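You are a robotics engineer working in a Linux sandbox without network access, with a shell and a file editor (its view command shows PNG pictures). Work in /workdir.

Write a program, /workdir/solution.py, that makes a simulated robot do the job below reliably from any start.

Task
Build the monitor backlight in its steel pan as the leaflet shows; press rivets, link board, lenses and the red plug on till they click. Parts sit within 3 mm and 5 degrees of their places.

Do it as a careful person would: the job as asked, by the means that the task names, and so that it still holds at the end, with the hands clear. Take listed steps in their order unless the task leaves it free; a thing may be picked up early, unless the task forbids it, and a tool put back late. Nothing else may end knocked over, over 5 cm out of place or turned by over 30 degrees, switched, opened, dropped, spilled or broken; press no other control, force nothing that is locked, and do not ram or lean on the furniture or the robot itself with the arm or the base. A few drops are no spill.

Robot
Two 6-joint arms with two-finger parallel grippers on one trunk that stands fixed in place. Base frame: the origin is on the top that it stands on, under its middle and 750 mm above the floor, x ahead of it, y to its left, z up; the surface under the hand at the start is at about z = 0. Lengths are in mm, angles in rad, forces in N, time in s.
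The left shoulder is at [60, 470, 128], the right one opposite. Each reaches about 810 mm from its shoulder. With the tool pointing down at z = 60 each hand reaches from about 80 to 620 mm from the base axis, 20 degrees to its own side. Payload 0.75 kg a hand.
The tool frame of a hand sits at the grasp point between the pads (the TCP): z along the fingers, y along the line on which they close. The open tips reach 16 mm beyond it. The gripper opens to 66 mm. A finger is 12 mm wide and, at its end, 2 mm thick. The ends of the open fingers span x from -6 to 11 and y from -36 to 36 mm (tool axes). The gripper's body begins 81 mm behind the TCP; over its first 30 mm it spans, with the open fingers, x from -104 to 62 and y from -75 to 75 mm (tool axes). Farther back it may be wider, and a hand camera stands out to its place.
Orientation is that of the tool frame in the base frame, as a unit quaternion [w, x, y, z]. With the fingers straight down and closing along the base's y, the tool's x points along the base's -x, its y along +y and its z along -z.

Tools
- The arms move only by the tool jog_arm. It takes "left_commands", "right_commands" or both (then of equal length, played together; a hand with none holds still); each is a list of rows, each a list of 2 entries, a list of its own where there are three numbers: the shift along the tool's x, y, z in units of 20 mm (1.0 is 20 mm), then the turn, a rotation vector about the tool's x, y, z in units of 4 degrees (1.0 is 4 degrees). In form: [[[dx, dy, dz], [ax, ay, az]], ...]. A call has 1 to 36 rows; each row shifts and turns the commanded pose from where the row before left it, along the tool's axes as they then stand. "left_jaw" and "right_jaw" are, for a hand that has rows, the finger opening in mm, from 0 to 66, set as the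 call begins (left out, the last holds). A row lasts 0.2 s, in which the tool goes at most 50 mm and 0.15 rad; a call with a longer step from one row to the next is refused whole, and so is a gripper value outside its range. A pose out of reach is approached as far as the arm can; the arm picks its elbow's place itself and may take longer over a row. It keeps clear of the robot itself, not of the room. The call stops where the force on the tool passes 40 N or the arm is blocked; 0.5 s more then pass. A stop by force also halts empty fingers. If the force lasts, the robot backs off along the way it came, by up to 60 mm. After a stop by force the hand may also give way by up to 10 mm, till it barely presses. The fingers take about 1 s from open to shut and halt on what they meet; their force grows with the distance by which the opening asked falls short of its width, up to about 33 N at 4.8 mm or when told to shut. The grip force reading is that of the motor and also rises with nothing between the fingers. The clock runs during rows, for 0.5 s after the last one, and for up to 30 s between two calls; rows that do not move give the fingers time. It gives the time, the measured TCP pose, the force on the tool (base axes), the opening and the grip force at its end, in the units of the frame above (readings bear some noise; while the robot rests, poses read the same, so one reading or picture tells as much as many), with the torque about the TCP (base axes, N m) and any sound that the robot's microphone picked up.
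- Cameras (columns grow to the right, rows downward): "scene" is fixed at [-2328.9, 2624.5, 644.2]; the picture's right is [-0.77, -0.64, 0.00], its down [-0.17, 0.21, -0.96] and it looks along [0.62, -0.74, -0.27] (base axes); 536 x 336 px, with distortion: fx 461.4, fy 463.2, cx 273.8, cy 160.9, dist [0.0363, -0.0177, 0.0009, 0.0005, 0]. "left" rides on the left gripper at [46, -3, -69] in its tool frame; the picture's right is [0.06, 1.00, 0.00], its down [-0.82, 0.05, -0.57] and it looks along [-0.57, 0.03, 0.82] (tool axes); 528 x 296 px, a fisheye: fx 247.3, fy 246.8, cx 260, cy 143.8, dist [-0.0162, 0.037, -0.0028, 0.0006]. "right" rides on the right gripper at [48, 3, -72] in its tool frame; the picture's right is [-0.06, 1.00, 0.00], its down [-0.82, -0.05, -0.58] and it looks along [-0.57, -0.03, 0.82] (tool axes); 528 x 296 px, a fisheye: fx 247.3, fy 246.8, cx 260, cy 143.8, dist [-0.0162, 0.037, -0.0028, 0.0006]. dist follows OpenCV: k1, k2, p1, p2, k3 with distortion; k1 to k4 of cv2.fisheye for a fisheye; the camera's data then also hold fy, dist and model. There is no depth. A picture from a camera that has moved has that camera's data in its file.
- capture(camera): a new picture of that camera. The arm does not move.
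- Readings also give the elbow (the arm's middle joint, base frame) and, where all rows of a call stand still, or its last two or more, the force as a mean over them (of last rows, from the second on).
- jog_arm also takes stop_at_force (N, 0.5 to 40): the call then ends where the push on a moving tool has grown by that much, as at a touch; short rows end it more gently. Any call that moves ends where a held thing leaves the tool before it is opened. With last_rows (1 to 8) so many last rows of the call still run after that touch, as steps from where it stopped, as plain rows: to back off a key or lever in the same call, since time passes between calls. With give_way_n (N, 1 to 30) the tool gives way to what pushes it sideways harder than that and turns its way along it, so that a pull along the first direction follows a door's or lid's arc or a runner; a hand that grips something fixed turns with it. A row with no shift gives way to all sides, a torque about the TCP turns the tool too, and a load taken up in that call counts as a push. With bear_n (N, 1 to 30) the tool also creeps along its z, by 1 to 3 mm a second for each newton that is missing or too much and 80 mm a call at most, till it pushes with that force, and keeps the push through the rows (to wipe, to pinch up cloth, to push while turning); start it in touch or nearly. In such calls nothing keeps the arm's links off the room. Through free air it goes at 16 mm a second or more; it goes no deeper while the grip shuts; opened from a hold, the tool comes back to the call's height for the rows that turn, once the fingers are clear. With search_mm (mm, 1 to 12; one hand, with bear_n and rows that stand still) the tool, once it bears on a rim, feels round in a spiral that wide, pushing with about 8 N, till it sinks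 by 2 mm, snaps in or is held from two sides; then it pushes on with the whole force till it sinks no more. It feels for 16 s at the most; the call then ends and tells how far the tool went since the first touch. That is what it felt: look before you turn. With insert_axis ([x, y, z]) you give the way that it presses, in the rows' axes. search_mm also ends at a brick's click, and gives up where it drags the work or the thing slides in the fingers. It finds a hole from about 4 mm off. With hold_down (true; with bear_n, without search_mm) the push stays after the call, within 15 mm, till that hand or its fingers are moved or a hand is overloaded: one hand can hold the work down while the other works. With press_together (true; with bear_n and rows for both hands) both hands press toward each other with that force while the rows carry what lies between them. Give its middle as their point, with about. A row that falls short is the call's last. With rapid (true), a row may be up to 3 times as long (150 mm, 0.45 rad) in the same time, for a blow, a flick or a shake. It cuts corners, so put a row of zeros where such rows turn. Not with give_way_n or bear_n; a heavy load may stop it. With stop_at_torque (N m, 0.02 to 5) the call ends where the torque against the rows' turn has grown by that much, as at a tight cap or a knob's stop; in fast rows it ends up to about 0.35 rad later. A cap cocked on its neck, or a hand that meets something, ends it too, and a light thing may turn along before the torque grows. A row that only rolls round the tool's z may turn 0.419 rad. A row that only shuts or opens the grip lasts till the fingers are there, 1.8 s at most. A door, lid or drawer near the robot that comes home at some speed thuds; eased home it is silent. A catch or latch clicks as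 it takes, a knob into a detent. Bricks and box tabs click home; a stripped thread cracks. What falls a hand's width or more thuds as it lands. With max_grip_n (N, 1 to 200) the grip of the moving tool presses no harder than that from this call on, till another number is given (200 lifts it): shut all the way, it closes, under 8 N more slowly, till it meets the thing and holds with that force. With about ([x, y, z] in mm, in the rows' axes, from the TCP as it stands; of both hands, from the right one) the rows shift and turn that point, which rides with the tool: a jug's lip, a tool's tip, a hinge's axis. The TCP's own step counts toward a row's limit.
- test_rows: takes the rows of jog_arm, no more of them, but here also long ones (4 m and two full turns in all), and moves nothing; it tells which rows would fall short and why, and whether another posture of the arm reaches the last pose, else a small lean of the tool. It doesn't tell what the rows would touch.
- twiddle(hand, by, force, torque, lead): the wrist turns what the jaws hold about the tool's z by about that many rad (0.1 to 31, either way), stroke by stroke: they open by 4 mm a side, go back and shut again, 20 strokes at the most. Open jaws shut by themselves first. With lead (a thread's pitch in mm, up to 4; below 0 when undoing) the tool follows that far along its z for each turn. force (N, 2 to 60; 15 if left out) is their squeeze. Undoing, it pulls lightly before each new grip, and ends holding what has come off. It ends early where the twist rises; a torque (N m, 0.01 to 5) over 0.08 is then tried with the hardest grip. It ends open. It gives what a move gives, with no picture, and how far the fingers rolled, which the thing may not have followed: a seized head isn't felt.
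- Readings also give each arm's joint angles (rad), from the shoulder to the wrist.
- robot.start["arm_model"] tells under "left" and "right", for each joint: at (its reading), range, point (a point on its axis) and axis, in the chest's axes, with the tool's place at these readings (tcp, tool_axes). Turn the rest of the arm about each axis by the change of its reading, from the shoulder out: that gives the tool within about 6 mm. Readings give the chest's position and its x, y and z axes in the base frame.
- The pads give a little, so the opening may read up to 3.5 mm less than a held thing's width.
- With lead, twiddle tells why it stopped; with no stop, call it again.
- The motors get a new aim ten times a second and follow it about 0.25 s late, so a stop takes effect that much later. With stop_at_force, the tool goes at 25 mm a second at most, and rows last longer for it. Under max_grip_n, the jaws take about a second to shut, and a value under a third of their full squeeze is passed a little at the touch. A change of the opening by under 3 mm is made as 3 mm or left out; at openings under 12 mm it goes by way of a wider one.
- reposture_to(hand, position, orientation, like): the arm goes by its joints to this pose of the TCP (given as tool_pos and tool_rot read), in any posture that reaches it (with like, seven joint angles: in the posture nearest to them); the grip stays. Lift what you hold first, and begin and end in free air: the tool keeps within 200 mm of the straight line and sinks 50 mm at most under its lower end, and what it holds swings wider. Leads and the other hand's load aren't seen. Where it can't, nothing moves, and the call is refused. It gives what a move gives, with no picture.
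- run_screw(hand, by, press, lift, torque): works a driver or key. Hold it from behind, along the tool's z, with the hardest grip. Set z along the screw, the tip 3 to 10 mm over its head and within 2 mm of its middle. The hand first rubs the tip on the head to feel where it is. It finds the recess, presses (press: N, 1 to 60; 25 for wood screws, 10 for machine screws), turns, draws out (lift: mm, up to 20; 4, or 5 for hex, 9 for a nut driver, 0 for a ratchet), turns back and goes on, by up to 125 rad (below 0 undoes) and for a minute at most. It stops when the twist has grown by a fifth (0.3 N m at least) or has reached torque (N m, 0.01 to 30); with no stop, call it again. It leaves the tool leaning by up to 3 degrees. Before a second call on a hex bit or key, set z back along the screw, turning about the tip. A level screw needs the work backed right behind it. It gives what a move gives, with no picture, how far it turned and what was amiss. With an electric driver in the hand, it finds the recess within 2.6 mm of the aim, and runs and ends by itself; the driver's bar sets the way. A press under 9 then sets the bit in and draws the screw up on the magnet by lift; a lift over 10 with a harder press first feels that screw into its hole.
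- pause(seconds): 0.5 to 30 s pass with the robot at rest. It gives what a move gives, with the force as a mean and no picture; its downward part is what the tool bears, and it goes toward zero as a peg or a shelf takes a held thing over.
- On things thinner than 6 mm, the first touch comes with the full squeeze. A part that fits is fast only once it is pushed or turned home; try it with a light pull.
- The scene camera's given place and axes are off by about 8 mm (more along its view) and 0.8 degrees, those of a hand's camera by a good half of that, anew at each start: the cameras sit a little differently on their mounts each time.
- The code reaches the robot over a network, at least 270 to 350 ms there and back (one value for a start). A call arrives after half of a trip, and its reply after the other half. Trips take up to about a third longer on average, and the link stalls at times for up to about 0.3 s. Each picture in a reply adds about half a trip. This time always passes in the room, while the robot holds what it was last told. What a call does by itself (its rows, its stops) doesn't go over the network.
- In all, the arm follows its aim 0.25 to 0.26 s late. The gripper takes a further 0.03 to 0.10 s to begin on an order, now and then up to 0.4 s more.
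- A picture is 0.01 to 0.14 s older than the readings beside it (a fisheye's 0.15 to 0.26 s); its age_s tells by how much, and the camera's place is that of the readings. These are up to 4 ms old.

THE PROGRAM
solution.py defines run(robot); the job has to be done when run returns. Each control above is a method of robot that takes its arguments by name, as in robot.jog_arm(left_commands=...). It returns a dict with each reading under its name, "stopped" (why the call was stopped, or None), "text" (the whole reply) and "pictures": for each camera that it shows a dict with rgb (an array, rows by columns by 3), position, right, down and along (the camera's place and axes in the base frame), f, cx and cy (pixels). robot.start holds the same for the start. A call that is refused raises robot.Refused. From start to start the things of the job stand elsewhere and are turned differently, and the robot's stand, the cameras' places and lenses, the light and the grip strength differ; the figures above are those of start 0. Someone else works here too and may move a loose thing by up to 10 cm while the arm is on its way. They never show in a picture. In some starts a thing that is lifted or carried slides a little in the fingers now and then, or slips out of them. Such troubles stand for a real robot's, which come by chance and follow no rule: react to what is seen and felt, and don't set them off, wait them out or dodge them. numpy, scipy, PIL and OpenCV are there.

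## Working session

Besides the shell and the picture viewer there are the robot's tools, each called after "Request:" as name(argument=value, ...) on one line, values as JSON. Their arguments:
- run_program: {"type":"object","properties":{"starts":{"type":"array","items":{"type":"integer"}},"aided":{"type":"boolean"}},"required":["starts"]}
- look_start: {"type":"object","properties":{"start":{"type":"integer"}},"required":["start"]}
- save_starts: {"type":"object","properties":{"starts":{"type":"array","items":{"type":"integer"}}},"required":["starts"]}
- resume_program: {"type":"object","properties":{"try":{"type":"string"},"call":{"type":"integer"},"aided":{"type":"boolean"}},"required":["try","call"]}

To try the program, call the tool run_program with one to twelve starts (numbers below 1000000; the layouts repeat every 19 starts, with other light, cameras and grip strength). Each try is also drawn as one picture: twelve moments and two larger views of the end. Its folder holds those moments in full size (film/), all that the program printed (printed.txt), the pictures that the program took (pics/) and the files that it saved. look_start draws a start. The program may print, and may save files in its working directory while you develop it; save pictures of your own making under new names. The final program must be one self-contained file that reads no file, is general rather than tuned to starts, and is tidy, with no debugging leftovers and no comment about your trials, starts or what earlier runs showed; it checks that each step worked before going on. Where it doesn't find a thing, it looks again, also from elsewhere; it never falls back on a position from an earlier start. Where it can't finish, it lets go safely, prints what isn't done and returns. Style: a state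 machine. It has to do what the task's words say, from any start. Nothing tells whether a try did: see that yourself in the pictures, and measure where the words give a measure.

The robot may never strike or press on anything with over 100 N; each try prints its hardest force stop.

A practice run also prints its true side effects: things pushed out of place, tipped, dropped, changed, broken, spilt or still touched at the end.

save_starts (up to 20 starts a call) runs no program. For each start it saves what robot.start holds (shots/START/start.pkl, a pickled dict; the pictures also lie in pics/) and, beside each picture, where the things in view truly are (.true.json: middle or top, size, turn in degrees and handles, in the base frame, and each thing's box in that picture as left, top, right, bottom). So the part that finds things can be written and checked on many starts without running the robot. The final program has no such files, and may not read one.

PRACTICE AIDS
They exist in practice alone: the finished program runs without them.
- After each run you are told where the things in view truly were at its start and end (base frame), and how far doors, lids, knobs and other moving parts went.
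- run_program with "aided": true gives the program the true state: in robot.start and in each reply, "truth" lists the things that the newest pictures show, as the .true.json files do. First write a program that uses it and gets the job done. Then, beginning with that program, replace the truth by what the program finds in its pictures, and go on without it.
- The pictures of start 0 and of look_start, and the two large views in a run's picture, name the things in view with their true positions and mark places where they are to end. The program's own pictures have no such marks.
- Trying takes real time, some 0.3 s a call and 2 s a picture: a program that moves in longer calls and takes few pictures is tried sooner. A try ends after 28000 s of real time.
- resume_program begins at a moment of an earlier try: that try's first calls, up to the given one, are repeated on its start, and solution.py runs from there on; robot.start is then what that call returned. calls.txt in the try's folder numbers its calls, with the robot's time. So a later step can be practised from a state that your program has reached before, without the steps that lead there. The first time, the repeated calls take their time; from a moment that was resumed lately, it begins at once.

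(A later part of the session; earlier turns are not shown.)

```bash
cd /workdir && cat src/e_move.py src/g_parts.py
```

```text
from d_arm import *
# ---------------------------------------------------------------- one arm: moving

STIFFNESS = np.array([83.0, 260.0, 230.0, 45.0, 80.0, 10.4]) * 1000     # N mm per rad
SWING = np.array([8, 11, 10, 8, 9, 13]) / 1000       # the least that each joint turns on a precise approach
LOUD = True
STILL = [[0, 0, 0], [0, 0, 0]]


class Interrupted(Exception):
    """A move was stopped short, or a held part has left the fingers."""


class Link:
    """The connection to the robot, with its latest readings and whether a part was heard to click home."""

    def __init__(self, robot):
        self.robot, self.readings, self.clicked = robot, dict(robot.start), False

    def call(self, name, **arguments):
        try:
            reply = getattr(self.robot, name)(**arguments)
        except self.robot.Refused as refusal:
            raise Interrupted(str(refusal)) from refusal
        self.readings.update({key: value for key, value in reply.items() if key.startswith(("left_", "right_"))})
        went_in, came_out = (str(reply.get("heard")).rfind(sound) for sound in ("snap", "pop"))
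        if went_in != came_out:
            self.clicked = went_in > came_out
        return reply


class Arm(Kinematics):
    """Moves the fingertips to poses in the kit's frame, leading each joint by what holds it back.

    A Kalman filter keeps track of that: six frictions, the weight that makes the arm sag, six wandering offsets.
    """

    def __init__(self, side, link):
        super().__init__(side)
        self.link = link
        self.aim = self.learnt_at = self.solve(self.tcp)
        self.drag = np.r_[4.2, 11.6, 8.2, 2.2, 2.2, 4.6, 9500, np.zeros(6)] / 1000
        self.doubt = np.diag(np.r_[0.9, 1.3, 1.2, 0.7, 0.8, 1.2, 2000, np.full(6, 3)] / 1000) ** 2
        self.blur, self.colours = 1.0, np.ones(3)       # of its camera
        self.load, self.hold = None, np.eye(4)          # the part that it holds, and that part's pose in the fingers
        self.gripped = 0.0                              # the opening at which it took the part

    def reading(self, name):
        return self.link.readings[f"{self.side}_{name}"]

    @property
    def tcp(self):
        w, x, y, z = self.reading("tool_rot")
        return pose(self.reading("tool_pos"), Rotation.from_quat([x, y, z, w]).as_matrix())

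    @property
    def joints(self):
        return self.solve(self.tcp)

    @property
    def tip(self):
        return self.tip_at(self.joints)

    @property
    def opening(self):
        return float(self.reading("grip_width"))

    @property
    def slipped(self):
        return self.load is not None and self.opening < self.gripped - 3

    def command(self, name, **arguments):
        reply = self.link.call(name, **arguments)
        if reply["stopped"] or "now the measured one" in reply["text"]:
            self.aim = self.joints
            raise Interrupted(reply["stopped"] or "out of reach")

    def send(self, aims, speed=40.0, jaw=None, rest=0):
        """Plays joint aims as rows of tool steps, none of them longer than speed (mm)."""
        rows, reached, last = [], [], self.aim
        for aim in aims:
            count, excess = 0, 2
            while excess > 1:
                count = max(count + 1, int(count * excess))
                frames = [self.chain(q)[2] for q in np.linspace(last, aim, count + 1)]
                steps = np.array([log6(inv(a) @ b) for a, b in zip(frames, frames[1:])])
                excess = max(np.linalg.norm(steps[:, :3], axis=1).max() / speed,
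                             np.linalg.norm(steps[:, 3:], axis=1).max() / 0.14, np.abs(aim - last).max() / count / 0.2)
            rows += [[(step[:3] / 20).tolist(), (step[3:] / (4 * DEG)).tolist()] for step in steps]
            reached += list(np.linspace(last, aim, count + 1)[1:])
            last = aim
        rows, reached = rows + [STILL] * rest, reached + [last] * rest
        options = {} if jaw is None else {f"{self.side}_jaw": float(np.clip(jaw, 0, 66))}
        for first in range(0, len(rows), 36):
            self.command("jog_arm", **{f"{self.side}_commands": rows[first:first + 36]}, **options)
            self.aim = reached[first:first + 36][-1]
        if self.slipped:
            raise Interrupted("the fingers are empty")

    def anchor(self):
        """Makes the robot's aim the one that is kept here, from which rows let it drift."""
        tcp = self.chain(self.aim)[2]
        x, y, z, w = Rotation.from_matrix(tcp[:3, :3]).as_quat().tolist()
        self.command("reposture_to", hand=self.side, position=tcp[:3, 3].tolist(), orientation=[w, x, y, z],
                     like=list(self.reading("joint angles")))

    def leads(self, q, ways):
        """The matrix that turns the filter's state into each joint's lead; ways are 1, -1 or 0 for at rest."""
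        hand = apply(self.tip_at(q), (0, 0, -95))
        return np.c_[np.diag(ways), self.slopes(q, hand)[2] / STIFFNESS, np.eye(6)]

    def scatter(self, q, shift, turn):
        """The covariance of the joints when the fingertips scatter by so many mm and rad."""
        back = np.linalg.pinv(self.slopes(q, self.tip_at(q)[:3, 3]))
        return back @ np.diag(np.repeat([shift, turn], 3) ** 2) @ back.T

    def follow(self, path, **options):
        """Goes through these joint angles."""
        last, aims = self.joints, []
        for q in path:
            lead = self.leads(q, np.sign(q - last) * (np.abs(q - last) > 6e-4)) @ self.drag
            if not aims and np.abs(lead + last - self.aim).max() > 0.008:
                aims.append(self.aim + 0.8 * (lead + last - self.aim))
            aims.append(q + lead)
            last = q
        self.send(aims, **options)

    def rise(self, height, **options):
        """Moves the fingertips straight up."""
        self.follow(self.joints_for(np.array(line(self.tip, shifted(self.tip, height * EZ), 15))), **options)

    def lower(self, tip, clear=0.0, touching=False, jaw=None):
        """Comes slowly down to a pose, straight from clear above it, with every joint turning one way only."""
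        end, near, top = self.joints_for(shifted(tip, np.outer((0, clear, clear + 6), EZ)))
        ways = np.where(end - top > -1e-3, 1, -1)
        top = near - ways * np.maximum((near - top) * ways, SWING)
        below = tip[2, 3] + clear - self.tip[2, 3]
        self.follow([self.joints_for(shifted(self.tip, below * EZ)), top] if below > 1 else [top], jaw=jaw)
        self.anchor()
        early = (self.joints - near) * ways > -0.25 * SWING
        if early.any():
            self.follow([np.where(early, near - ways * np.maximum(1.3 * SWING, (near - top) * ways), self.joints)])
        kept = np.exp(-np.abs(end - self.learnt_at).max() / 1.2)
        fade = np.r_[np.ones(7), np.full(6, kept)]
        self.drag, self.doubt, self.learnt_at = self.drag * fade, self.doubt * np.outer(fade, fade), end
        self.doubt[7:, 7:] += (1.01 - kept ** 2) * self.scatter(end, 1.2, 0.003)
        leads, start = self.leads(end, ways), self.joints
        self.send([q + leads @ self.drag for q in (near, end)[:1 + (clear > 0)]], speed=4)
        telling = np.eye(6)[((self.joints - start) * ways > 0.0015) | ((end - self.joints) * ways > 0)]
        pushed = touching * 4.0 * self.slopes(end, tip[:3, 3])[2] / STIFFNESS
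        noise = (self.scatter(end, 0.35, 0.0023) + np.eye(6) * 0.0008 ** 2) * (1 + touching) + np.outer(pushed, pushed)
        note("lower", early * 1, int(telling.sum()), (self.tip - tip)[:3, 3], self.drag[:6] * 1000) if LOUD else 0
        self.learn(telling @ leads, telling @ (self.aim - self.joints), telling @ noise @ telling.T)

    def learn(self, leads, seen, noise):
        miss, cover = seen - leads @ self.drag, leads @ self.doubt @ leads.T + noise
        cover = cover * max(1, miss @ np.linalg.solve(cover, miss) / 25)
        gain = self.doubt @ leads.T @ np.linalg.inv(cover)
        self.drag, self.doubt = self.drag + gain @ miss, self.doubt - gain @ leads @ self.doubt

    def slide(self, shift):
        """Moves the fingertips by a small shift, making up for what the joints' friction swallows."""
        goal = wish = shifted(self.tip, shift)
        for _ in range(4):
            self.follow([self.joints_for(wish)], speed=3)
            miss = (goal - self.tip)[:3, 3]
            note("slide", miss)
            if norm(miss[:2]) < 0.35:
                break
            wish = shifted(wish, 0.6 * miss)

    def bear(self, force):
        """Pushes down with this force where the fingertips are."""
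        q = self.joints
        self.send([q + self.leads(q, np.zeros(6)) @ self.drag - force * self.slopes(q, self.tip[:3, 3])[2] / STIFFNESS],
                  speed=10)

    def jaws(self, opening):
        self.send([], jaw=opening, rest=3)
from f_cell import *
# ---------------------------------------------------------------- the parts and how they can be held

STEEPEST, FLATTEST = 43 * DEG, -53 * DEG        # how far the hand can lean before it meets the table


def finger_points(depths=(0, 2, 4.5, 7.5, 11, 15, 20, 26, 33, 40)):
    """Points on both shut fingers, and the way in which each moves as they open."""
    one = np.array([(x, y, -d) for d in depths for y in (0.1 * d, 1.6 + 0.445 * d)
                    for x in np.linspace(-4.95 - 0.356 * d, 4.95 + 0.196 * d, 4)])
    points = np.r_[one, one * [1, -1, 1]]
    return points, np.repeat([0.5 * EY, -0.5 * EY], len(one), 0)


def body_points():
    """Points on the rest of the hand and the wrist, from between the fingers' ends."""
    rows = [(26, -60, 55), (-35, -66, 55), (20, -88, 78), (-40, -88, 78), (50, -83, 11), (61, -95, 11),
            (-107, -112, 35), (-118, -130, 35), (-80, -155, 35), (20, -115, 78), (-40, -115, 78)]
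    rows += [(x, z, 50) for x in (-45, 45) for z in (-170, -240)]
    return np.array([(x, y, z) for x, z, half in rows for y in np.linspace(-half, half, 2 + half // 13)], float)


(FINGER_POINTS, FINGER_WAYS), BODY_POINTS = finger_points(), body_points()
BODY = [Solid(BODY_POINTS, "finger", False)]


class Kind:
    """A kind of part.

    turns: the turns about its z that leave it looking the same (0 for any);
    rests: the turns about its x at which it lies still on a table;
    capture: by how much it may miss its seat and still slide in.
    Heights above its seat: at entry it is just clear of it; below caught it has found the way in;
    at engaged it stays till it is pushed; below firm it can be let go and pressed from above.
    """

    def __init__(self, name, solids, count, turns, rests, capture=0.0, heights=(0, 0, 0, 0)):
        self.name, self.solids, self.count, self.turns, self.capture = name, solids, count, turns, capture
        self.entry, self.caught, self.engaged, self.firm = heights
        self.points = np.vstack([np.linspace(a, b, 2 + int(norm(b - a) / 3))
                                 for s in solids for a, b in s.points[s.edges[s.sharp, :2]]] + [s.points for s in solids])
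        self.points = self.points[np.unique(self.points.round(1), axis=0, return_index=True)[1]]
        self.middle = (self.points.min(0) + self.points.max(0)) / 2
        self.core, self.reach = solids[0].centre, np.linalg.norm(self.points - self.middle, axis=1).max()
        self.rests = [self.lying(about(0, angle * DEG)) for angle in rests]
        self.grasps, self.widths, self.costs = np.zeros((0, 4, 4)), np.zeros(0), np.zeros(0)

    def lying(self, rotation):
        """Its pose with this rotation, its middle over the origin and its lowest point at height 0."""
        middle = rotation @ self.middle
        return pose((-middle[0], -middle[1], -(self.points @ rotation[2]).min()), rotation)

    def allow(self, frame, width, face, leans, cost=0.0, deepest=4.0, avoid=(), floors=None):
        """Adds grasps that close along the frame's y, on two faces of this size that lie width apart.

        Each goes as deep as the table and the part itself let it.
        """
        patch = apply(frame, [(x * face[0], 0, z * face[1]) for x in np.linspace(-0.5, 0.5, 13)
                              for z in np.linspace(-0.5, 0.5, 15)])
        fingers_open = FINGER_POINTS + FINGER_WAYS * (width + 2.5)
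        for lean in leans:
            rotation = frame[:3, :3] @ pointing(0, lean * DEG)
            under = [rest for rest in (self.rests if floors is None else floors) if rest[2, :3] @ rotation[:, 2] < -0.6]
            options = []
            for side in np.arange(-4, 4.1, 1.0):
                for depth in np.arange(deepest, -5, -0.5):
                    tip = pose(patch.mean(0) + rotation @ (side, 0, depth), rotation)
                    points = apply(tip, fingers_open)
                    if (all(apply(rest, points)[:, 2].min() > 1.2 for rest in under)
                            and all(solid.distance(points).min() > 0.9 for solid in self.solids + list(avoid))):
                        x, _, z = apply(inv(tip), patch).T
                        covered = np.mean((z < -0.7) & (x < 4.2 - 0.196 * z) & (x > -4.2 + 0.356 * z))
                        options.append((0.15 / (covered + 0.01) + 0.03 * abs(side), len(options), tip))
                        break
            if options and min(options)[0] < 1.6:
                self.grasps = np.r_[self.grasps, [min(options)[2]]]
                self.widths, self.costs = np.r_[self.widths, width], np.r_[self.costs, cost + min(options)[0]]

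    def equals(self, place):
        """The poses that look the same as this one; of a round part that lies, those with a level y."""
        if self.turns:
            return place @ turned(2, np.arange(self.turns) * 2 * np.pi / self.turns)
        level = np.arctan2(place[2, 1], place[2, 0])
        return place @ turned(2, level + np.arange(24) * np.pi / 12)


PAN = Kind("pan", pan_shape(), 1, 1, ())
BAR = Kind("light bar", bar_shape(), 2, 1, (0,), 0.8, (6.3, 3.1, 0.0, 2.0))
RIVET = Kind("rivet", rivet_shape(), 2, 0, (90, 180), 0.7, (7.0, 5.0, 3.7, 2.0))
LINK = Kind("link board", link_shape(), 1, 2, (0, 63.4, 105), 1.0, (5.6, 3.4, 1.1, 2.4))
LENS = Kind("lens", lens_shape(), 6, 0, (0, 90, 180), 1.6, (3.1, 2.8, 1.2, 2.4))
PLUG = Kind("plug", plug_shape(), 1, 1, (90, -90, 180), 0.9, (6.8, 5.3, 3.8, 3.8))
CORD_ROOT = Solid([(x, 2.2 * np.cos(t), 6.35 + 2.2 * np.sin(t)) for x in (8.9, 16) for t in np.arange(8) * np.pi / 4],
                  "red")


def list_grasps():
    every, upper, steep = range(-180, 180, 10), range(-90, 91, 10), range(-40, 41, 10)
    sideways, endways = about(2, np.pi / 2), about(0, np.pi / 2)
    for turn in (sideways, sideways.T):
        for y, cost in ((18.0, 0.0), (-37.0, 0.2)):
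            BAR.allow(pose((0, y, 1.5), turn), 18.4, (8, 3), range(-20, 21, 10), cost, 2.8, floors=[])
            BAR.allow(pose((0, y, 1.5), turn), 18.4, (8, 3), [0], 1.5, 0.9, floors=[])
    for kind, width, middle, height in ((RIVET, 11.6, 4.5, 8.4), (LENS, 16.8, 3.65, 6.7)):
        kind.allow(pose(middle * EZ), width, (0, height), every,
                   floors=[np.eye(4)] + [rest @ turned(2, a) for rest in kind.rests for a in (np.pi / 2, -np.pi / 2)])
        for turn in (sideways @ endways, sideways @ endways.T):
            kind.allow(pose(kind.middle, turn), np.ptp(kind.points[:, 2]), (3, 3), [0], 1.0, 3.0, floors=[])
    LINK.allow(pose(5.85 * EZ), 10.8, (18, 7.7), steep)
    LINK.allow(pose(5.85 * EZ, sideways), 18.2, (10.6, 7.7), upper, 0.3,
               floors=[rest @ turned(2, a) for rest in LINK.rests for a in (0, np.pi)])
    for turn in (np.eye(3), about(2, np.pi)):
        floors = [np.eye(4)] + PLUG.rests
        PLUG.allow(pose(PLUG.core, turn), 11.0, (17.8, 12.7), steep, avoid=[CORD_ROOT], floors=floors[:1])
        PLUG.allow(pose(PLUG.core, turn @ sideways), 17.8, (11, 12.7), every, avoid=[CORD_ROOT], floors=floors)
    for turn in (endways, endways.T):
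        PLUG.allow(pose(PLUG.middle, turn), 19.5, (12, 4), range(-180, 180, 20), 1.0, avoid=[CORD_ROOT])


list_grasps()


class Part:
    def __init__(self, kind, place, seated=False):
        self.kind, self.place, self.seated = kind, place, seated
        self.home = False           # it has clicked
        self.shunned = []           # (hand, pose of the fingers) of the grasps that went wrong

    @property
    def middle(self):
        return apply(self.place, self.kind.middle)

    @property
    def thing(self):
        return self.kind.solids, self.place

    @property
    def in_pan(self):
        return bool(np.all(np.abs(apply(self.place, self.kind.points)[:, :2]) < (68, 115), 1).any())


class Seat:
    """Where a part belongs, on the part in another seat."""

    def __init__(self, kind, on, position, part=None):
        self.kind, self.on, self.position, self.part = kind, on, position, part
        self.tried = False          # a part has been brought here

    @property
    def place(self):
        place = self.on.part.place @ pose(self.position)
        return place if place[0, 0] > 0 else place @ turned(2, np.pi)

    @property
    def drawn(self):
        """Its pose if all that bears it sat exactly as drawn."""
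        return self.on.drawn @ pose(self.position) if self.on else self.part.place

    def like(self, place):
        """The seat's pose, turned about its z to be as near to this pose as the part's shape allows."""
        between = self.place[:3, :3].T @ place[:3, :3]
        turn = np.arctan2(between[1, 0] - between[0, 1], between[0, 0] + between[1, 1])
        return self.place @ turned(2, turn - wrap(turn, 2 * np.pi / self.kind.turns) if self.kind.turns else turn)

    def holds(self, place):
        """Whether a part with this pose is in the seat, pressed home or not."""
        off = inv(self.like(place)) @ place
        corners = apply(off, self.kind.points) - self.kind.points
        return bool(np.linalg.norm(corners[:, :2], axis=1).max() < 2.6 and corners[:, 2].min() > -2.6
                    and corners[:, 2].max() < self.kind.firm + 0.7)


def list_seats(pan):
    """The seats in the leaflet's order; of the lenses, those that are hardest to reach come first."""
    jig = Seat(PAN, None, (0, 0, 0), pan)
    bars = [Seat(BAR, jig, (x, 0, BAR_LEVEL)) for x in (RIB_X, -RIB_X)]
    link = Seat(LINK, jig, (0, BLADE_Y, 25))
    return (bars + [Seat(RIVET, bar, (0, BOSS_Y, 3)) for bar in bars] + [link]
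            + [Seat(LENS, bar, (0, y, 3)) for y in LED_YS for bar in bars] + [Seat(PLUG, link, (0, 0, 9.8))])
```

```bash
cd /workdir && cat src/h_plan.py src/i_find.py
```

```text
from g_parts import *
# ---------------------------------------------------------------- planning grasps and ways

TRAVEL = 58.0           # the fingertips' height between places
WALL = -575.0           # how far to the right the upper arm may swing
REGRASP = 4.0           # the cost of putting a part down on the way
SPOTS = [(-120, y) for y in range(-250, 131, 50)] + [(x, y) for x in (-60, 0, 60, 110) for y in (-165, -210, -280)]
PLUG_SPOTS = [(40, 148), (80, 148), (115, 145), (110, 110), (115, 70), (115, 40)]


class Ground:
    """The height of things as seen from above, in cells of a millimetre, also widened by some margins."""
    CORNER, SIZE = np.array([-420, -660]), np.array([800, 1320])

    def __init__(self, things=(), under=None):
        self.heights = np.zeros(self.SIZE, np.float32) if under is None else under.heights.copy()
        self.widened = {}
        for solids, place in things:
            for solid in solids:
                self.add(solid, place)

    def add(self, solid, place):
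        corners = apply(place, solid.points)[:, :2] - self.CORNER
        low, high = (np.clip(v, 0, self.SIZE).astype(int) for v in (corners.min(0), corners.max(0) + 2))
        xs, ys = (np.arange(low[k], high[k]) + self.CORNER[k] for k in (0, 1))
        top, bottom = np.full((len(xs), len(ys)), np.inf), -np.inf
        for plane in solid.planes:
            normal = place[:3, :3] @ plane[:3]
            level = normal @ place[:3, 3] - plane[3] - normal[0] * xs[:, None] - normal[1] * ys
            if normal[2] > -1e-4:
                top = np.minimum(top, level / max(normal[2], 1e-4))
            else:
                bottom = np.maximum(bottom, level / normal[2])
        patch = self.heights[low[0]:high[0], low[1]:high[1]]
        patch[:] = np.maximum(patch, np.where(top >= bottom, top, 0))

    def height(self, points, margin=0):
        if margin not in self.widened:
            disc = cv2.getStructuringElement(cv2.MORPH_ELLIPSE, (2 * abs(margin) + 1,) * 2)
            self.widened[margin] = (cv2.dilate if margin > 0 else cv2.erode)(self.heights, disc)
        cells = np.clip((points[..., :2] - self.CORNER + 0.5).astype(int), 0, self.SIZE - 1)
        return self.widened[margin][cells[..., 0], cells[..., 1]]

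    def gap(self, points, margin):
        """How high the lowest of the points is above what lies within the margin of it."""
        return (points[..., 2] - self.height(points, margin)).min(-1)


def surroundings(arms):
    """Room that is not the hands': the leaflet and cartons behind the kit, the wall, and the robot's stand."""
    leaflet = Solid([(x, y, z) for x, z in ((168, 0), (380, 0), (380, 292)) for y in (-216, 236)], "white")
    things = [([leaflet, box((255, 380), (-660, 660), (0, 90), "any"), box((-420, 380), (-660, -620), (0, 900), "any"),
                box((-130, 150), (345, 660), (0, 85), "any")], np.eye(4))]
    for arm in arms:
        x, y, _ = arm.shoulder
        things.append(([box((x - 105, x + 105), (y - 105, y + 105), (0, 50), "any"),
                        box((x - 70, x + 70), (y - 70, y + 70), (0, 175), "any"),
                        box((-100, 90), (-470, 470), (0, 30), "any"), box((-60, 45), (-70, 70), (0, 900), "any")],
                       arm.base))
    return things


def raised(tips, height=TRAVEL):
    return shifted(tips, np.maximum(height - tips[..., 2, 3], 12)[..., None] * EZ)


def strain(arm, tips):
    """How awkward these poses are for the arm; infinite where it cannot take them."""
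    q = arm.joints_for(tips)
    corner = apply(arm.base, arm.shoulder + 300 * np.sin(q[..., 1, None]) * about(2, arm.sign * q[..., 0])[..., 0])
    cost = (3 * np.maximum(0.95 - q[..., 2], 0) + 3 * np.maximum(0.6 - q[..., 4], 0)
            + 3 * np.maximum(q[..., 4] - 1.95, 0) + 0.12 * q[..., 3] ** 2 + 0.04 * q[..., 5] ** 2
            + 0.03 * np.maximum(WALL + 20 - corner[..., 1], 0))
    return np.where(np.all((q > JOINT_LOW) & (q < JOINT_HIGH), -1) & (corner[..., 1] > WALL), cost, np.inf)


def rate_hand(arm, ground, tips, rolled=False):
    """The cost of coming straight down to each of these poses, leaving aside what the fingers meet."""
    costs = np.full(tips.shape[:-2], np.inf)
    lean = np.arctan2(tips[..., 2, 0], -tips[..., 2, 2])
    able = (lean < STEEPEST) & (lean > FLATTEST) & (np.abs(tips[..., 2, 1]) < (0.6 if rolled else 0.3))
    some = tips[able]
    above = raised(some)
    cost = np.maximum(strain(arm, some), strain(arm, above)) + 0.7 * lean[able] ** 2 + 20 * some[:, 2, 1] ** 2
    cost[np.abs(arm.joints_for(some) - arm.joints_for(above)).max(-1, initial=0) > 0.6] = np.inf
    near = np.isfinite(cost)
    gap = ground.gap(spread_out(some[near], BODY_POINTS), 8)
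    cost[near] += np.where(gap > 3, 0.06 * np.maximum(18 - gap, 0), np.inf)
    costs[able] = cost
    return costs


def finger_gap(ground, tips, openings, margin):
    return ground.gap(spread_out(tips, FINGER_POINTS + FINGER_WAYS * openings[..., None, None]), margin)


def crowding(gaps, picking):
    """The cost of fingers that have these gaps under them; to pick a part up they may, at need, be stopped short."""
    return np.where(gaps > 0.3, 0, np.where(gaps > (-6.5 if picking else 0), REGRASP - 0.6 * gaps, np.inf))


class Options:
    """For each grasp of a part that lies in a given way: its cost to one arm, and the best pose of the fingers."""

    def __init__(self, arm, kind, place, ground, fingers_too=True, own=None, cord=None):
        tips = kind.equals(place)[:, None] @ kind.grasps
        costs = rate_hand(arm, ground, tips, rolled=kind is PLUG)
        openings = np.broadcast_to(kind.widths + 7, costs.shape).copy()
        able = np.isfinite(costs)
        if fingers_too and able.any():
            some, shut, cost = tips[able], openings[able] - 7, costs[able]
            cost += crowding(finger_gap(ground, some, shut, 1), own)
            tried = []
            for spare, price in ((13, 0.0), (9, 0.15), (6, 0.4)):
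                tried.append(price + crowding(finger_gap(own or ground, some, shut + spare, 1), own)
                             + 0.6 * (finger_gap(ground, some, shut + spare, 3) < 0.3)
                             + sum(0.1 * np.clip(-finger_gap(cord, some, shut + gap, 2), 0, 12)
                                   for gap in (2, spare) if cord))
            costs[able], openings[able] = cost + np.min(tried, 0), shut + np.array([13, 9, 6])[np.argmin(tried, 0)]
        best = costs.argmin(0), np.arange(len(kind.grasps))
        self.costs, self.tips, self.openings, self.place = costs[best], tips[best], openings[best], place


class Move:
    """One carry: which arm takes the part how, and where it leaves it."""

    def __init__(self, arm, part, grasp, start, end, final, cost):
        self.arm, self.part, self.final, self.cost = arm, part, final, cost
        self.grasp, self.width = part.kind.grasps[grasp], part.kind.widths[grasp]
        self.pick, self.opening, self.release = start.tips[grasp], start.openings[grasp], end.openings[grasp]
        self.target = end.tips[grasp] @ inv(self.grasp)


def spare_places(kind, ground):
    """Ways to lay a part down on free spots of the board; the plug's cord is to point away from the pan."""
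    places = []
    for spot in PLUG_SPOTS if kind is PLUG else SPOTS:
        for rest in kind.rests:
            upright = not kind.turns and abs(rest[2, 2]) > 0.9
            for turn in [0] if upright else np.arange(12) * np.pi / 6:
                place = pose((*spot, BOARD_TOP), about(2, turn)) @ rest
                if (ground.height(apply(place, kind.points), 13).max() < BOARD_TOP + 0.5
                        and (kind is not PLUG or place[0, 0] > -0.1)):
                    places.append(place)
    return places


def plan_move(arms, part, seat, ground, cord=None, direct=True, stops=True):
    """The first carry on the cheapest way to the seat, with stops on the board where one grasp will not do."""
    kind, own = part.kind, Ground([part.thing], ground)
    starts = [Options(arm, kind, part.place, ground, own=own, cord=cord) for arm in arms]
    ends = [Options(arm, kind, seat, ground) for arm in arms]
    first = np.array([start.costs for start in starts]) + kind.costs
    for side, tip in part.shunned:
        for row, arm, start in zip(first, arms, starts):
            row += (arm.side == side) * 2.0 * (np.abs(start.tips[:, :3, :3] - tip[:3, :3]).max((1, 2)) < 0.4)
    last = np.array([end.costs for end in ends])
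    total = first + last + (0 if direct else np.inf)
    a, g = np.unravel_index(total.argmin(), total.shape)
    move = Move(arms[a], part, g, starts[a], ends[a], True, total[a, g])
    places = spare_places(kind, ground) if stops and move.cost > REGRASP + 1 else []
    if places:
        halts = [[Options(arm, kind, place, ground, False) for arm in arms] for place in places]
        costs = np.array([[option.costs for option in halt] for halt in halts])
        onward = (costs + kind.costs + last).min((1, 2))
        for _ in range(2):
            arriving = (costs + onward[:, None, None] + REGRASP).min(0)
            onward = np.minimum(onward, (costs + kind.costs + arriving).min((1, 2)))
        far = np.array([0.002 * norm(place[:3, 3] - part.middle)
                        + 0.5 * (kind is PLUG) * norm(rotvec(inv(part.place) @ place)) for place in places])
        total = first + costs + (onward + far)[:, None, None] + REGRASP
        s, a, g = np.unravel_index(total.argmin(), total.shape)
        if total[s, a, g] < move.cost:
            move = Move(arms[a], part, g, starts[a], halts[s][a], False, total[s, a, g])
    return move if np.isfinite(move.cost) else None


class Search:
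    """Where a seat is likeliest to be, given the taps that missed it. The camera is least sure along its sight."""
    STEP = 0.2

    def __init__(self, capture, sight):
        xs = np.arange(-4.4, 4.41, self.STEP)
        self.offsets, self.capture, self.odds = np.stack(np.meshgrid(xs, xs), -1), capture, 0
        for share, across, along in ((1, 0.5, 0.5), (0.05, 1.0, 2.0)):
            weight = np.linalg.inv(across ** 2 * np.eye(2) + along ** 2 * np.outer(sight[:2], sight[:2]))
            self.odds += share * np.exp(-0.5 * np.sum(self.offsets @ weight * self.offsets, -1))

    def best(self):
        hits = cv2.GaussianBlur(self.odds, (0, 0), np.hypot(0.5 * self.capture, 0.4) / self.STEP)
        return self.offsets[np.unravel_index(hits.argmax(), hits.shape)]

    def missed(self, offset):
        self.odds *= 1 - 0.92 / (1 + (np.linalg.norm(self.offsets - offset, axis=-1) / self.capture) ** 6)
from h_plan import *
# ---------------------------------------------------------------- finding parts in pictures

TO_HUE = np.array([[0.33, 0.42, 0.25], [-1.0, 1.0, 0.0], [-0.5, -0.5, 1.0]])     # brightness, green, blue
LOOKS = {   # paint, how far its brightness and its hue may stray, and the length and width that it covers
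    BAR: ("white", 0.2, 0.05, 196, 14), RIVET: ("black", 0.25, 0.06, 9, 9), LINK: ("green", 0.45, 0.2, 86, 10),
    LENS: ("lens", 0.25, 0.04, 13, 13), PLUG: ("red", 0.45, 0.25, 11, 11),
}
HOLDERS = {RIVET: [pose((*spot, HOLDER_TOP)) for spot in RIVET_HOLDERS],
           PLUG: [pose((*PLUG_HOLDER, HOLDER_TOP), about(2, np.pi / 2))]}
NEARBY = 24.0           # how far from its last known place a close look finds a part


def hues(rgb):
    return np.log(np.maximum(rgb, 0) + 12) @ TO_HUE.T


def stencil(length, width, turn, step):
    """Weights that average over an oblong, or over a disc if it is as wide as long."""
    x = np.arange(-int(length / 2 / step) - 1, int(length / 2 / step) + 2) * step
    along, across = x[:, None] * np.cos(turn) + x * np.sin(turn), x * np.cos(turn) - x[:, None] * np.sin(turn)
    inside = (length / 2 - np.hypot(along, across) if length == width
              else np.minimum(length / 2 - np.abs(along), width / 2 - np.abs(across)))
    weights = np.clip(inside / step + 0.5, 0, 1)
    return weights / weights.sum()


class Traces:
    """How much each spot of the table looks like each kind of part, rather than like what is known to be there."""
    STEP = 2.0

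    def __init__(self, pictures, things, floor):
        self.pictures, self.things, self.ground = pictures, things, Ground(things)
        xs, ys = np.arange(-250, 251, self.STEP), np.arange(-530, 361, self.STEP)
        self.points = np.stack(np.broadcast_arrays(xs[:, None], ys, 0.0), -1)
        self.open = (floor.height(self.points) < 25) & (self.ground.height(self.points, 4) < 24.5)
        self.points[..., 2] = np.minimum(self.ground.height(self.points), 10.5) + 5
        self.weight = np.zeros(self.open.shape, np.float32)
        self.votes = {kind: np.zeros_like(self.weight) for kind in LOOKS}
        for picture in pictures:
            self.add(picture, things)

    def add(self, picture, things):
        to, pixels = self.points - picture.frame[:3, 3], picture.project(self.points)
        distance = np.linalg.norm(to, axis=-1)
        steepness = -to[..., 2] / distance
        seen = picture.inside(pixels, 4) & (steepness > 0.55) & (distance < 380) & self.open
        paint, normal = np.zeros(seen.shape, np.uint8), np.zeros(to.shape) + EZ
        _, _, paint[seen], normal[seen] = cast(picture.frame[:3, 3], unit(to[seen]), things + picture.riders())
        up = normal[..., 2]
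        seen &= cv2.dilate(np.uint8(paint == PAINT_NAMES.index("finger")), np.ones((5, 5))) == 0
        seen &= (paint != PAINT_NAMES.index("steel")) | (up > 0.5)          # the pan's walls are mirrors
        if not seen.any():
            return
        colour = hues(picture.sample(pixels, picture.rgb))
        known = hues(PAINT_RGB[paint] * (0.6 + 0.4 * np.clip(up, 0, 1))[..., None])
        light = np.median((colour - known)[seen], 0)
        for number in np.unique(paint[seen]):
            mine = seen & (paint == number)
            if mine.sum() > 1500:
                known[mine] += np.median((colour - known)[mine], 0) - light
        uneven = np.where(seen[..., None], colour - known - light, np.indices(seen.shape).sum(0)[..., None] % 2 * 2 - 1)
        colour -= light + (cv2.medianBlur(np.uint8(np.clip(uneven * 150 + 128.5, 0, 255)), 25) - 128.0) / 150
        low, high = (f(known, np.ones((3, 3))) for f in (cv2.erode, cv2.dilate))
        strange = np.sum(((colour - np.clip(colour, low, high)) / (0.15, 0.03, 0.04)) ** 2, -1)
        weight = seen * steepness ** 2 * (200 / np.maximum(distance, 150)) ** 2
        self.weight += weight
        for kind, (name, shade, tinge, _, _) in LOOKS.items():
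            unlike = np.sum(((colour - hues(np.array(PAINTS[name][:3]))) / (shade, tinge, 1.5 * tinge)) ** 2, -1)
            self.votes[kind] += weight * np.clip((np.minimum(strange, 14) - unlike) / 6, 0, 1)

    def peaks(self, kind, most, around):
        """The likeliest places of this kind of part, as (score, middle, heading of its length)."""
        length, width = LOOKS[kind][3:]
        turns = np.arange(36) * np.pi / 36 if length > width else [0.0]
        share = self.votes[kind] / (self.weight + 0.1)
        scores = np.array([cv2.filter2D(share, -1, stencil(length, width, turn, self.STEP)) for turn in turns])
        if kind is RIVET:                       # unlike a shadow, it has nothing as dark around it
            wide, narrow = (cv2.filter2D(share, -1, stencil(size, size, 0, self.STEP)) for size in (34, 20))
            scores -= 3.06 * wide - 1.06 * narrow
        best, found = scores.max(0), []
        if around is not None:
            best = best * (np.linalg.norm((self.points - around)[..., :2], axis=-1) < NEARBY)
        for _ in range(most):
            cell = np.unravel_index(best.argmax(), best.shape)
            turn, to = turns[scores[(slice(None), *cell)].argmax()], self.points - self.points[cell]
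            top = (best > 0.93 * best[cell]) & (np.linalg.norm(to, axis=-1) < 6)
            found.append((best[cell], self.points[top].mean(0) if top.any() else self.points[cell], turn))
            along, across, _ = np.moveaxis(np.abs(to @ about(2, turn)), -1, 0)
            best = np.where((along < length + 2) & (across < width + 2 + 0.1 * length), 0, best)
        return found

    def sightings(self, kind, most, sockets, last=None):
        """Poses that such a part may have, as (merit, pose).

        It may lie loose or stand in one of the sockets. With its last known pose, only what is near that counts.
        """
        around = None if last is None else apply(last, kind.middle)
        leads = [(middle, heading, []) for score, middle, heading in self.peaks(kind, most, around) if score > 0.25]
        expected = [place for place in sockets if last is None or norm(apply(place, kind.middle) - around) < NEARBY]
        for place in expected + ([] if last is None else [last]):
            middle = apply(place, kind.core)
            near = [known for spot, _, known in leads if norm((spot - middle)[:2]) < 7]
            if near:
                near[0].append(place)
            else:
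                leads.append((middle, np.arctan2(*place[1::-1, int(kind is BAR)]), [place]))
        found = []
        for middle, heading, known in leads:
            views = best_views(self.pictures, middle, 3)
            for end in middle + np.outer((-90, 90), about(2, heading)[:, 0]) if kind is BAR else ():
                views += [view for view in best_views(self.pictures, end, 1) if view not in views]
            if views:
                merit, place = Locator(kind, views, self.things, self.ground, expected).best(middle, heading, known)
                found.append((merit, cord_end(place, views) if kind is PLUG else place))
                note("seen", kind.name, apply(place, kind.middle), merit, place[:3, 2])
        return found


class Locator:
    """Finds how a part lies, on the ground or in one of the sockets."""

    def __init__(self, kind, views, things, ground, sockets):
        self.kind, self.views, self.things, self.ground, self.sockets = kind, views, things, ground, sockets
        self.patches = []

    def best(self, middle, heading, known):
        """The merit and pose of the best fit near a point; known poses are tried as well."""
        kind, tried = self.kind, []
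        for fine, count, steps in ((False, 5, (2.0, 1.0)), (True, 8, (1.4,)), (True, 8, (0.8,))):
            self.patches = [Patch(view, middle, kind.reach + 7, self.things, fine) for view in self.views]
            guesses = known + [place for _, place in tried] + guesses_for(kind, middle, heading, self.ground)
            tried = distinct(kind, [self.rated(guess) for guess in guesses], count)
            if not fine and tried[0][0] < 0.2:
                return tried[0]
            tried = distinct(kind, [self.climb(gain, place, steps) for gain, place in tried], 5)
            middle = apply(tried[0][1], kind.core)
        over = pose(kind.core, about(0, np.pi)) @ pose(-kind.core)
        tried += [self.rated(self.rested(place @ over)) for _, place in tried[:2]]
        return max((self.judged(self.climb(gain, place, (0.5,))[1]) for gain, place in tried), key=merit_of)

    def socketed(self, place):
        return place[2, 2] > 0.75 and any(norm(place[:3, 3] - s[:3, 3]) < 2 + self.kind.engaged for s in self.sockets)

    def rested(self, place):
        return place if self.socketed(place) else grounded(self.kind, place, self.ground)

    def rated(self, place):
        return np.mean([patch.gain(self.kind.solids, place) for patch in self.patches]), place

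    def climb(self, gain, place, steps):
        """Shifts and turns the part step by step for as long as that explains the pictures better."""
        kind = self.kind
        for step in steps:
            for axis in (0, 1, 2, 3, 4, 5)[:5 + bool(kind.turns)]:
                for way in (step, -step) if axis != 2 or self.socketed(place) else ():
                    before = gain
                    for _ in range(3):
                        turn = pose(kind.core, about(axis % 3, 1.3 * way / kind.reach)) @ pose(-kind.core)
                        tried = self.rated(self.rested(place @ turn if axis > 2 else shifted(place, way * np.eye(3)[axis])))
                        if tried[0] <= gain:
                            break
                        gain, place = tried
                    if gain > before:
                        break
        return gain, place

    def judged(self, place):
        """The merit of a pose after fitting its edges, and that pose."""
        kind = self.kind
        if kind.reach > 20:
            place, _ = refine(kind, place, self.views, self.things, (3, 3, 1, 0.1, 0.1, 0.25), ((2, 5), (1, 3)), 120)
        place, fit = refine(kind, place, self.views, self.things)
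        points, amiss = apply(place, kind.points), 0.0
        if not self.socketed(place):
            hovers, sunk = self.ground.gap(points, 2), -self.ground.gap(points, -2)
            topples = apply(grounded(kind, place, self.ground) - dropped(kind, place, self.ground), kind.middle)[2]
            amiss = 0.2 * np.clip(max(hovers, sunk) - 1, 0, 3) + 0.06 * np.clip(topples - 0.3, 0, 2) * (kind is not PLUG)
        return 0.6 * fit.support + self.rated(place)[0] - amiss, place


def distinct(kind, rated, count):
    """The best of these rated poses, leaving out those that are much like a better one."""
    kept = []
    for merit, place in sorted(rated, key=merit_of, reverse=True):
        likeness = [np.abs(place[:3, :3].T @ other[:3, :3])[0, 0] * (kind is not BAR) + (kind is BAR) * place[:3, 0] @ other[:3, 0]
                    if kind.turns else 1 for _, other in kept]
        if len(kept) < count and all(place[:3, 2] @ other[:3, 2] < 0.97 or like < 0.97 or norm((place - other)[:3, 3]) > 2.5
                                     for like, (_, other) in zip(likeness, kept)):
            kept.append((merit, place))
    return kept


def grounded(kind, place, ground):
    return shifted(place, -ground.gap(apply(place, kind.points), 0) * EZ)


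def dropped(kind, place, ground):
    """The pose lowered onto the ground, and tipped as far as that lets it sink."""
    middle = apply(place, kind.middle)
    tips = np.array([0, 1, 2, 3.5, 5, 7, 10, 14, 18, 23, 28, 32, 36, 40, 44]) * DEG
    ways = about(2, np.arange(8) * np.pi / 4)[:, None]
    turns = (ways @ about(0, tips) @ np.swapaxes(ways, -1, -2)).reshape(-1, 3, 3)
    places = pose(middle, turns) @ pose(-middle) @ place
    gaps = ground.gap(spread_out(places, kind.points), 0)
    best = np.argmax(gaps - 1.5 * np.tile(tips, 8))
    return shifted(places[best], -gaps[best] * EZ)


def guesses_for(kind, middle, heading, ground):
    """The ways in which a part may lie with its bulk about here. A long part needs the heading of its length."""
    if kind.reach < 20:
        turns = [about(2, heading) @ about(0, tilt * DEG) @ about(2, roll)
                 for tilt, count in ((0, 1), (30, 6), (60, 10), (90, 12), (120, 10), (150, 6), (180, 1))
                 for heading in np.arange(count) * 2 * np.pi / count
                 for roll in np.arange(6 if kind.turns else 1) * np.pi / 6]
        return [grounded(kind, pose(middle, turn) @ pose(-kind.core), ground) for turn in turns]
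    along = np.array([np.cos(heading), np.sin(heading), 0])
    return [dropped(kind, pose(middle + slide * along, about(2, heading + turn - (kind is BAR) * np.pi / 2)) @ rest, ground)
            for rest in kind.rests for turn in (0, np.pi) for slide in ((-8, 0, 8) if kind is BAR else (0,))]


def refine(kind, place, pictures, others, sigma=(1.5, 1.5, 0.7, 0.05, 0.05, 0.1), stages=((1, 3), (1, 2)), most=300):
    """The pose near this one that fits the pictures best, and that fit."""
    fit = Fit(pictures, [(kind.solids, place)], others, pose(apply(place, kind.middle)), sigma, stages, 2.5, most)
    return fit.motion @ place, fit


def confirm(kind, place, pictures, others, sigma):
    """The merit of a part that is expected about here, and its pose."""
    pictures = shown(kind, pictures)
    place, fit = refine(kind, place, pictures, others, sigma)
    gains = [Patch(p, apply(place, kind.core), kind.reach + 7, others, True).gain(kind.solids, place) for p in pictures]
    note("confirm", fit.support, fit.count, np.mean(gains), fit.twist[:3])
    return 0.6 * fit.support + np.mean(gains), place


def shown(kind, pictures):
    """The pictures as they show this kind of part best."""
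    return pictures if kind is PLUG else [picture.without_cord() for picture in pictures]


def best_views(pictures, point, count):
    """The pictures that show a point best."""
    rated = []
    for picture in pictures:
        around, eye = point + 9 * np.r_[np.eye(3)[:2], -np.eye(3)[:2]], picture.frame[:3, 3]
        if picture.inside(picture.project(around), 6).all() and not cast(eye, unit(around - eye), picture.riders())[0].any():
            rated.append(((eye - point)[2] ** 0.5 / norm(eye - point) ** 1.5, len(rated), picture))
    return [picture for _, _, picture in sorted(rated, reverse=True)[:count]]


def reddish(picture, points):
    """Whether the picture shows the cord's red at these points, which come in rows and columns."""
    pixels = picture.project(points)
    return is_red(picture.sample(pixels, picture.rgb)) & picture.inside(pixels)


def cord_end(place, pictures):
    """The plug's pose, turned so that its x points to the end from which the cord leaves."""
    ends, shares = (place, place @ turned(2, np.pi)), []
    for end in ends:
        points = apply(end, [(x, y, 6.35) for x in (10.5, 12, 13.5, 15) for y in (-0.8, 0.8)])
        red = [0.5]
        for picture in pictures:
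            eye = picture.frame[:3, 3]
            clear = cast(eye, unit(points - eye), [(PLUG.solids, place)] + picture.riders())[0] == 0
            red += list(reddish(picture, points[None])[0, clear])
        shares.append(np.mean(red))
    note("cord end", shares)
    return ends[np.argmax(shares)]


def cord_near(part, pictures):
    """The ground that the cord makes around a part: all that is red in every picture, and not the part's own."""
    xs, ys = (np.arange(-40, 41) + round(part.middle[k]) for k in (0, 1))
    cord = Ground()
    for z in np.arange(2.0, 36, 2):
        points = np.stack(np.broadcast_arrays(xs[:, None], ys, z), -1)
        red = np.all([reddish(picture, points) for picture in pictures], 0)
        for solid in part.kind.solids if part.kind is PLUG else ():
            red &= solid.distance(apply(inv(part.place), points)) > 4
        cells = np.clip(points[red, :2].astype(int) - cord.CORNER, 0, cord.SIZE - 1)
        cord.heights[cells[:, 0], cells[:, 1]] = z
    return cord
```

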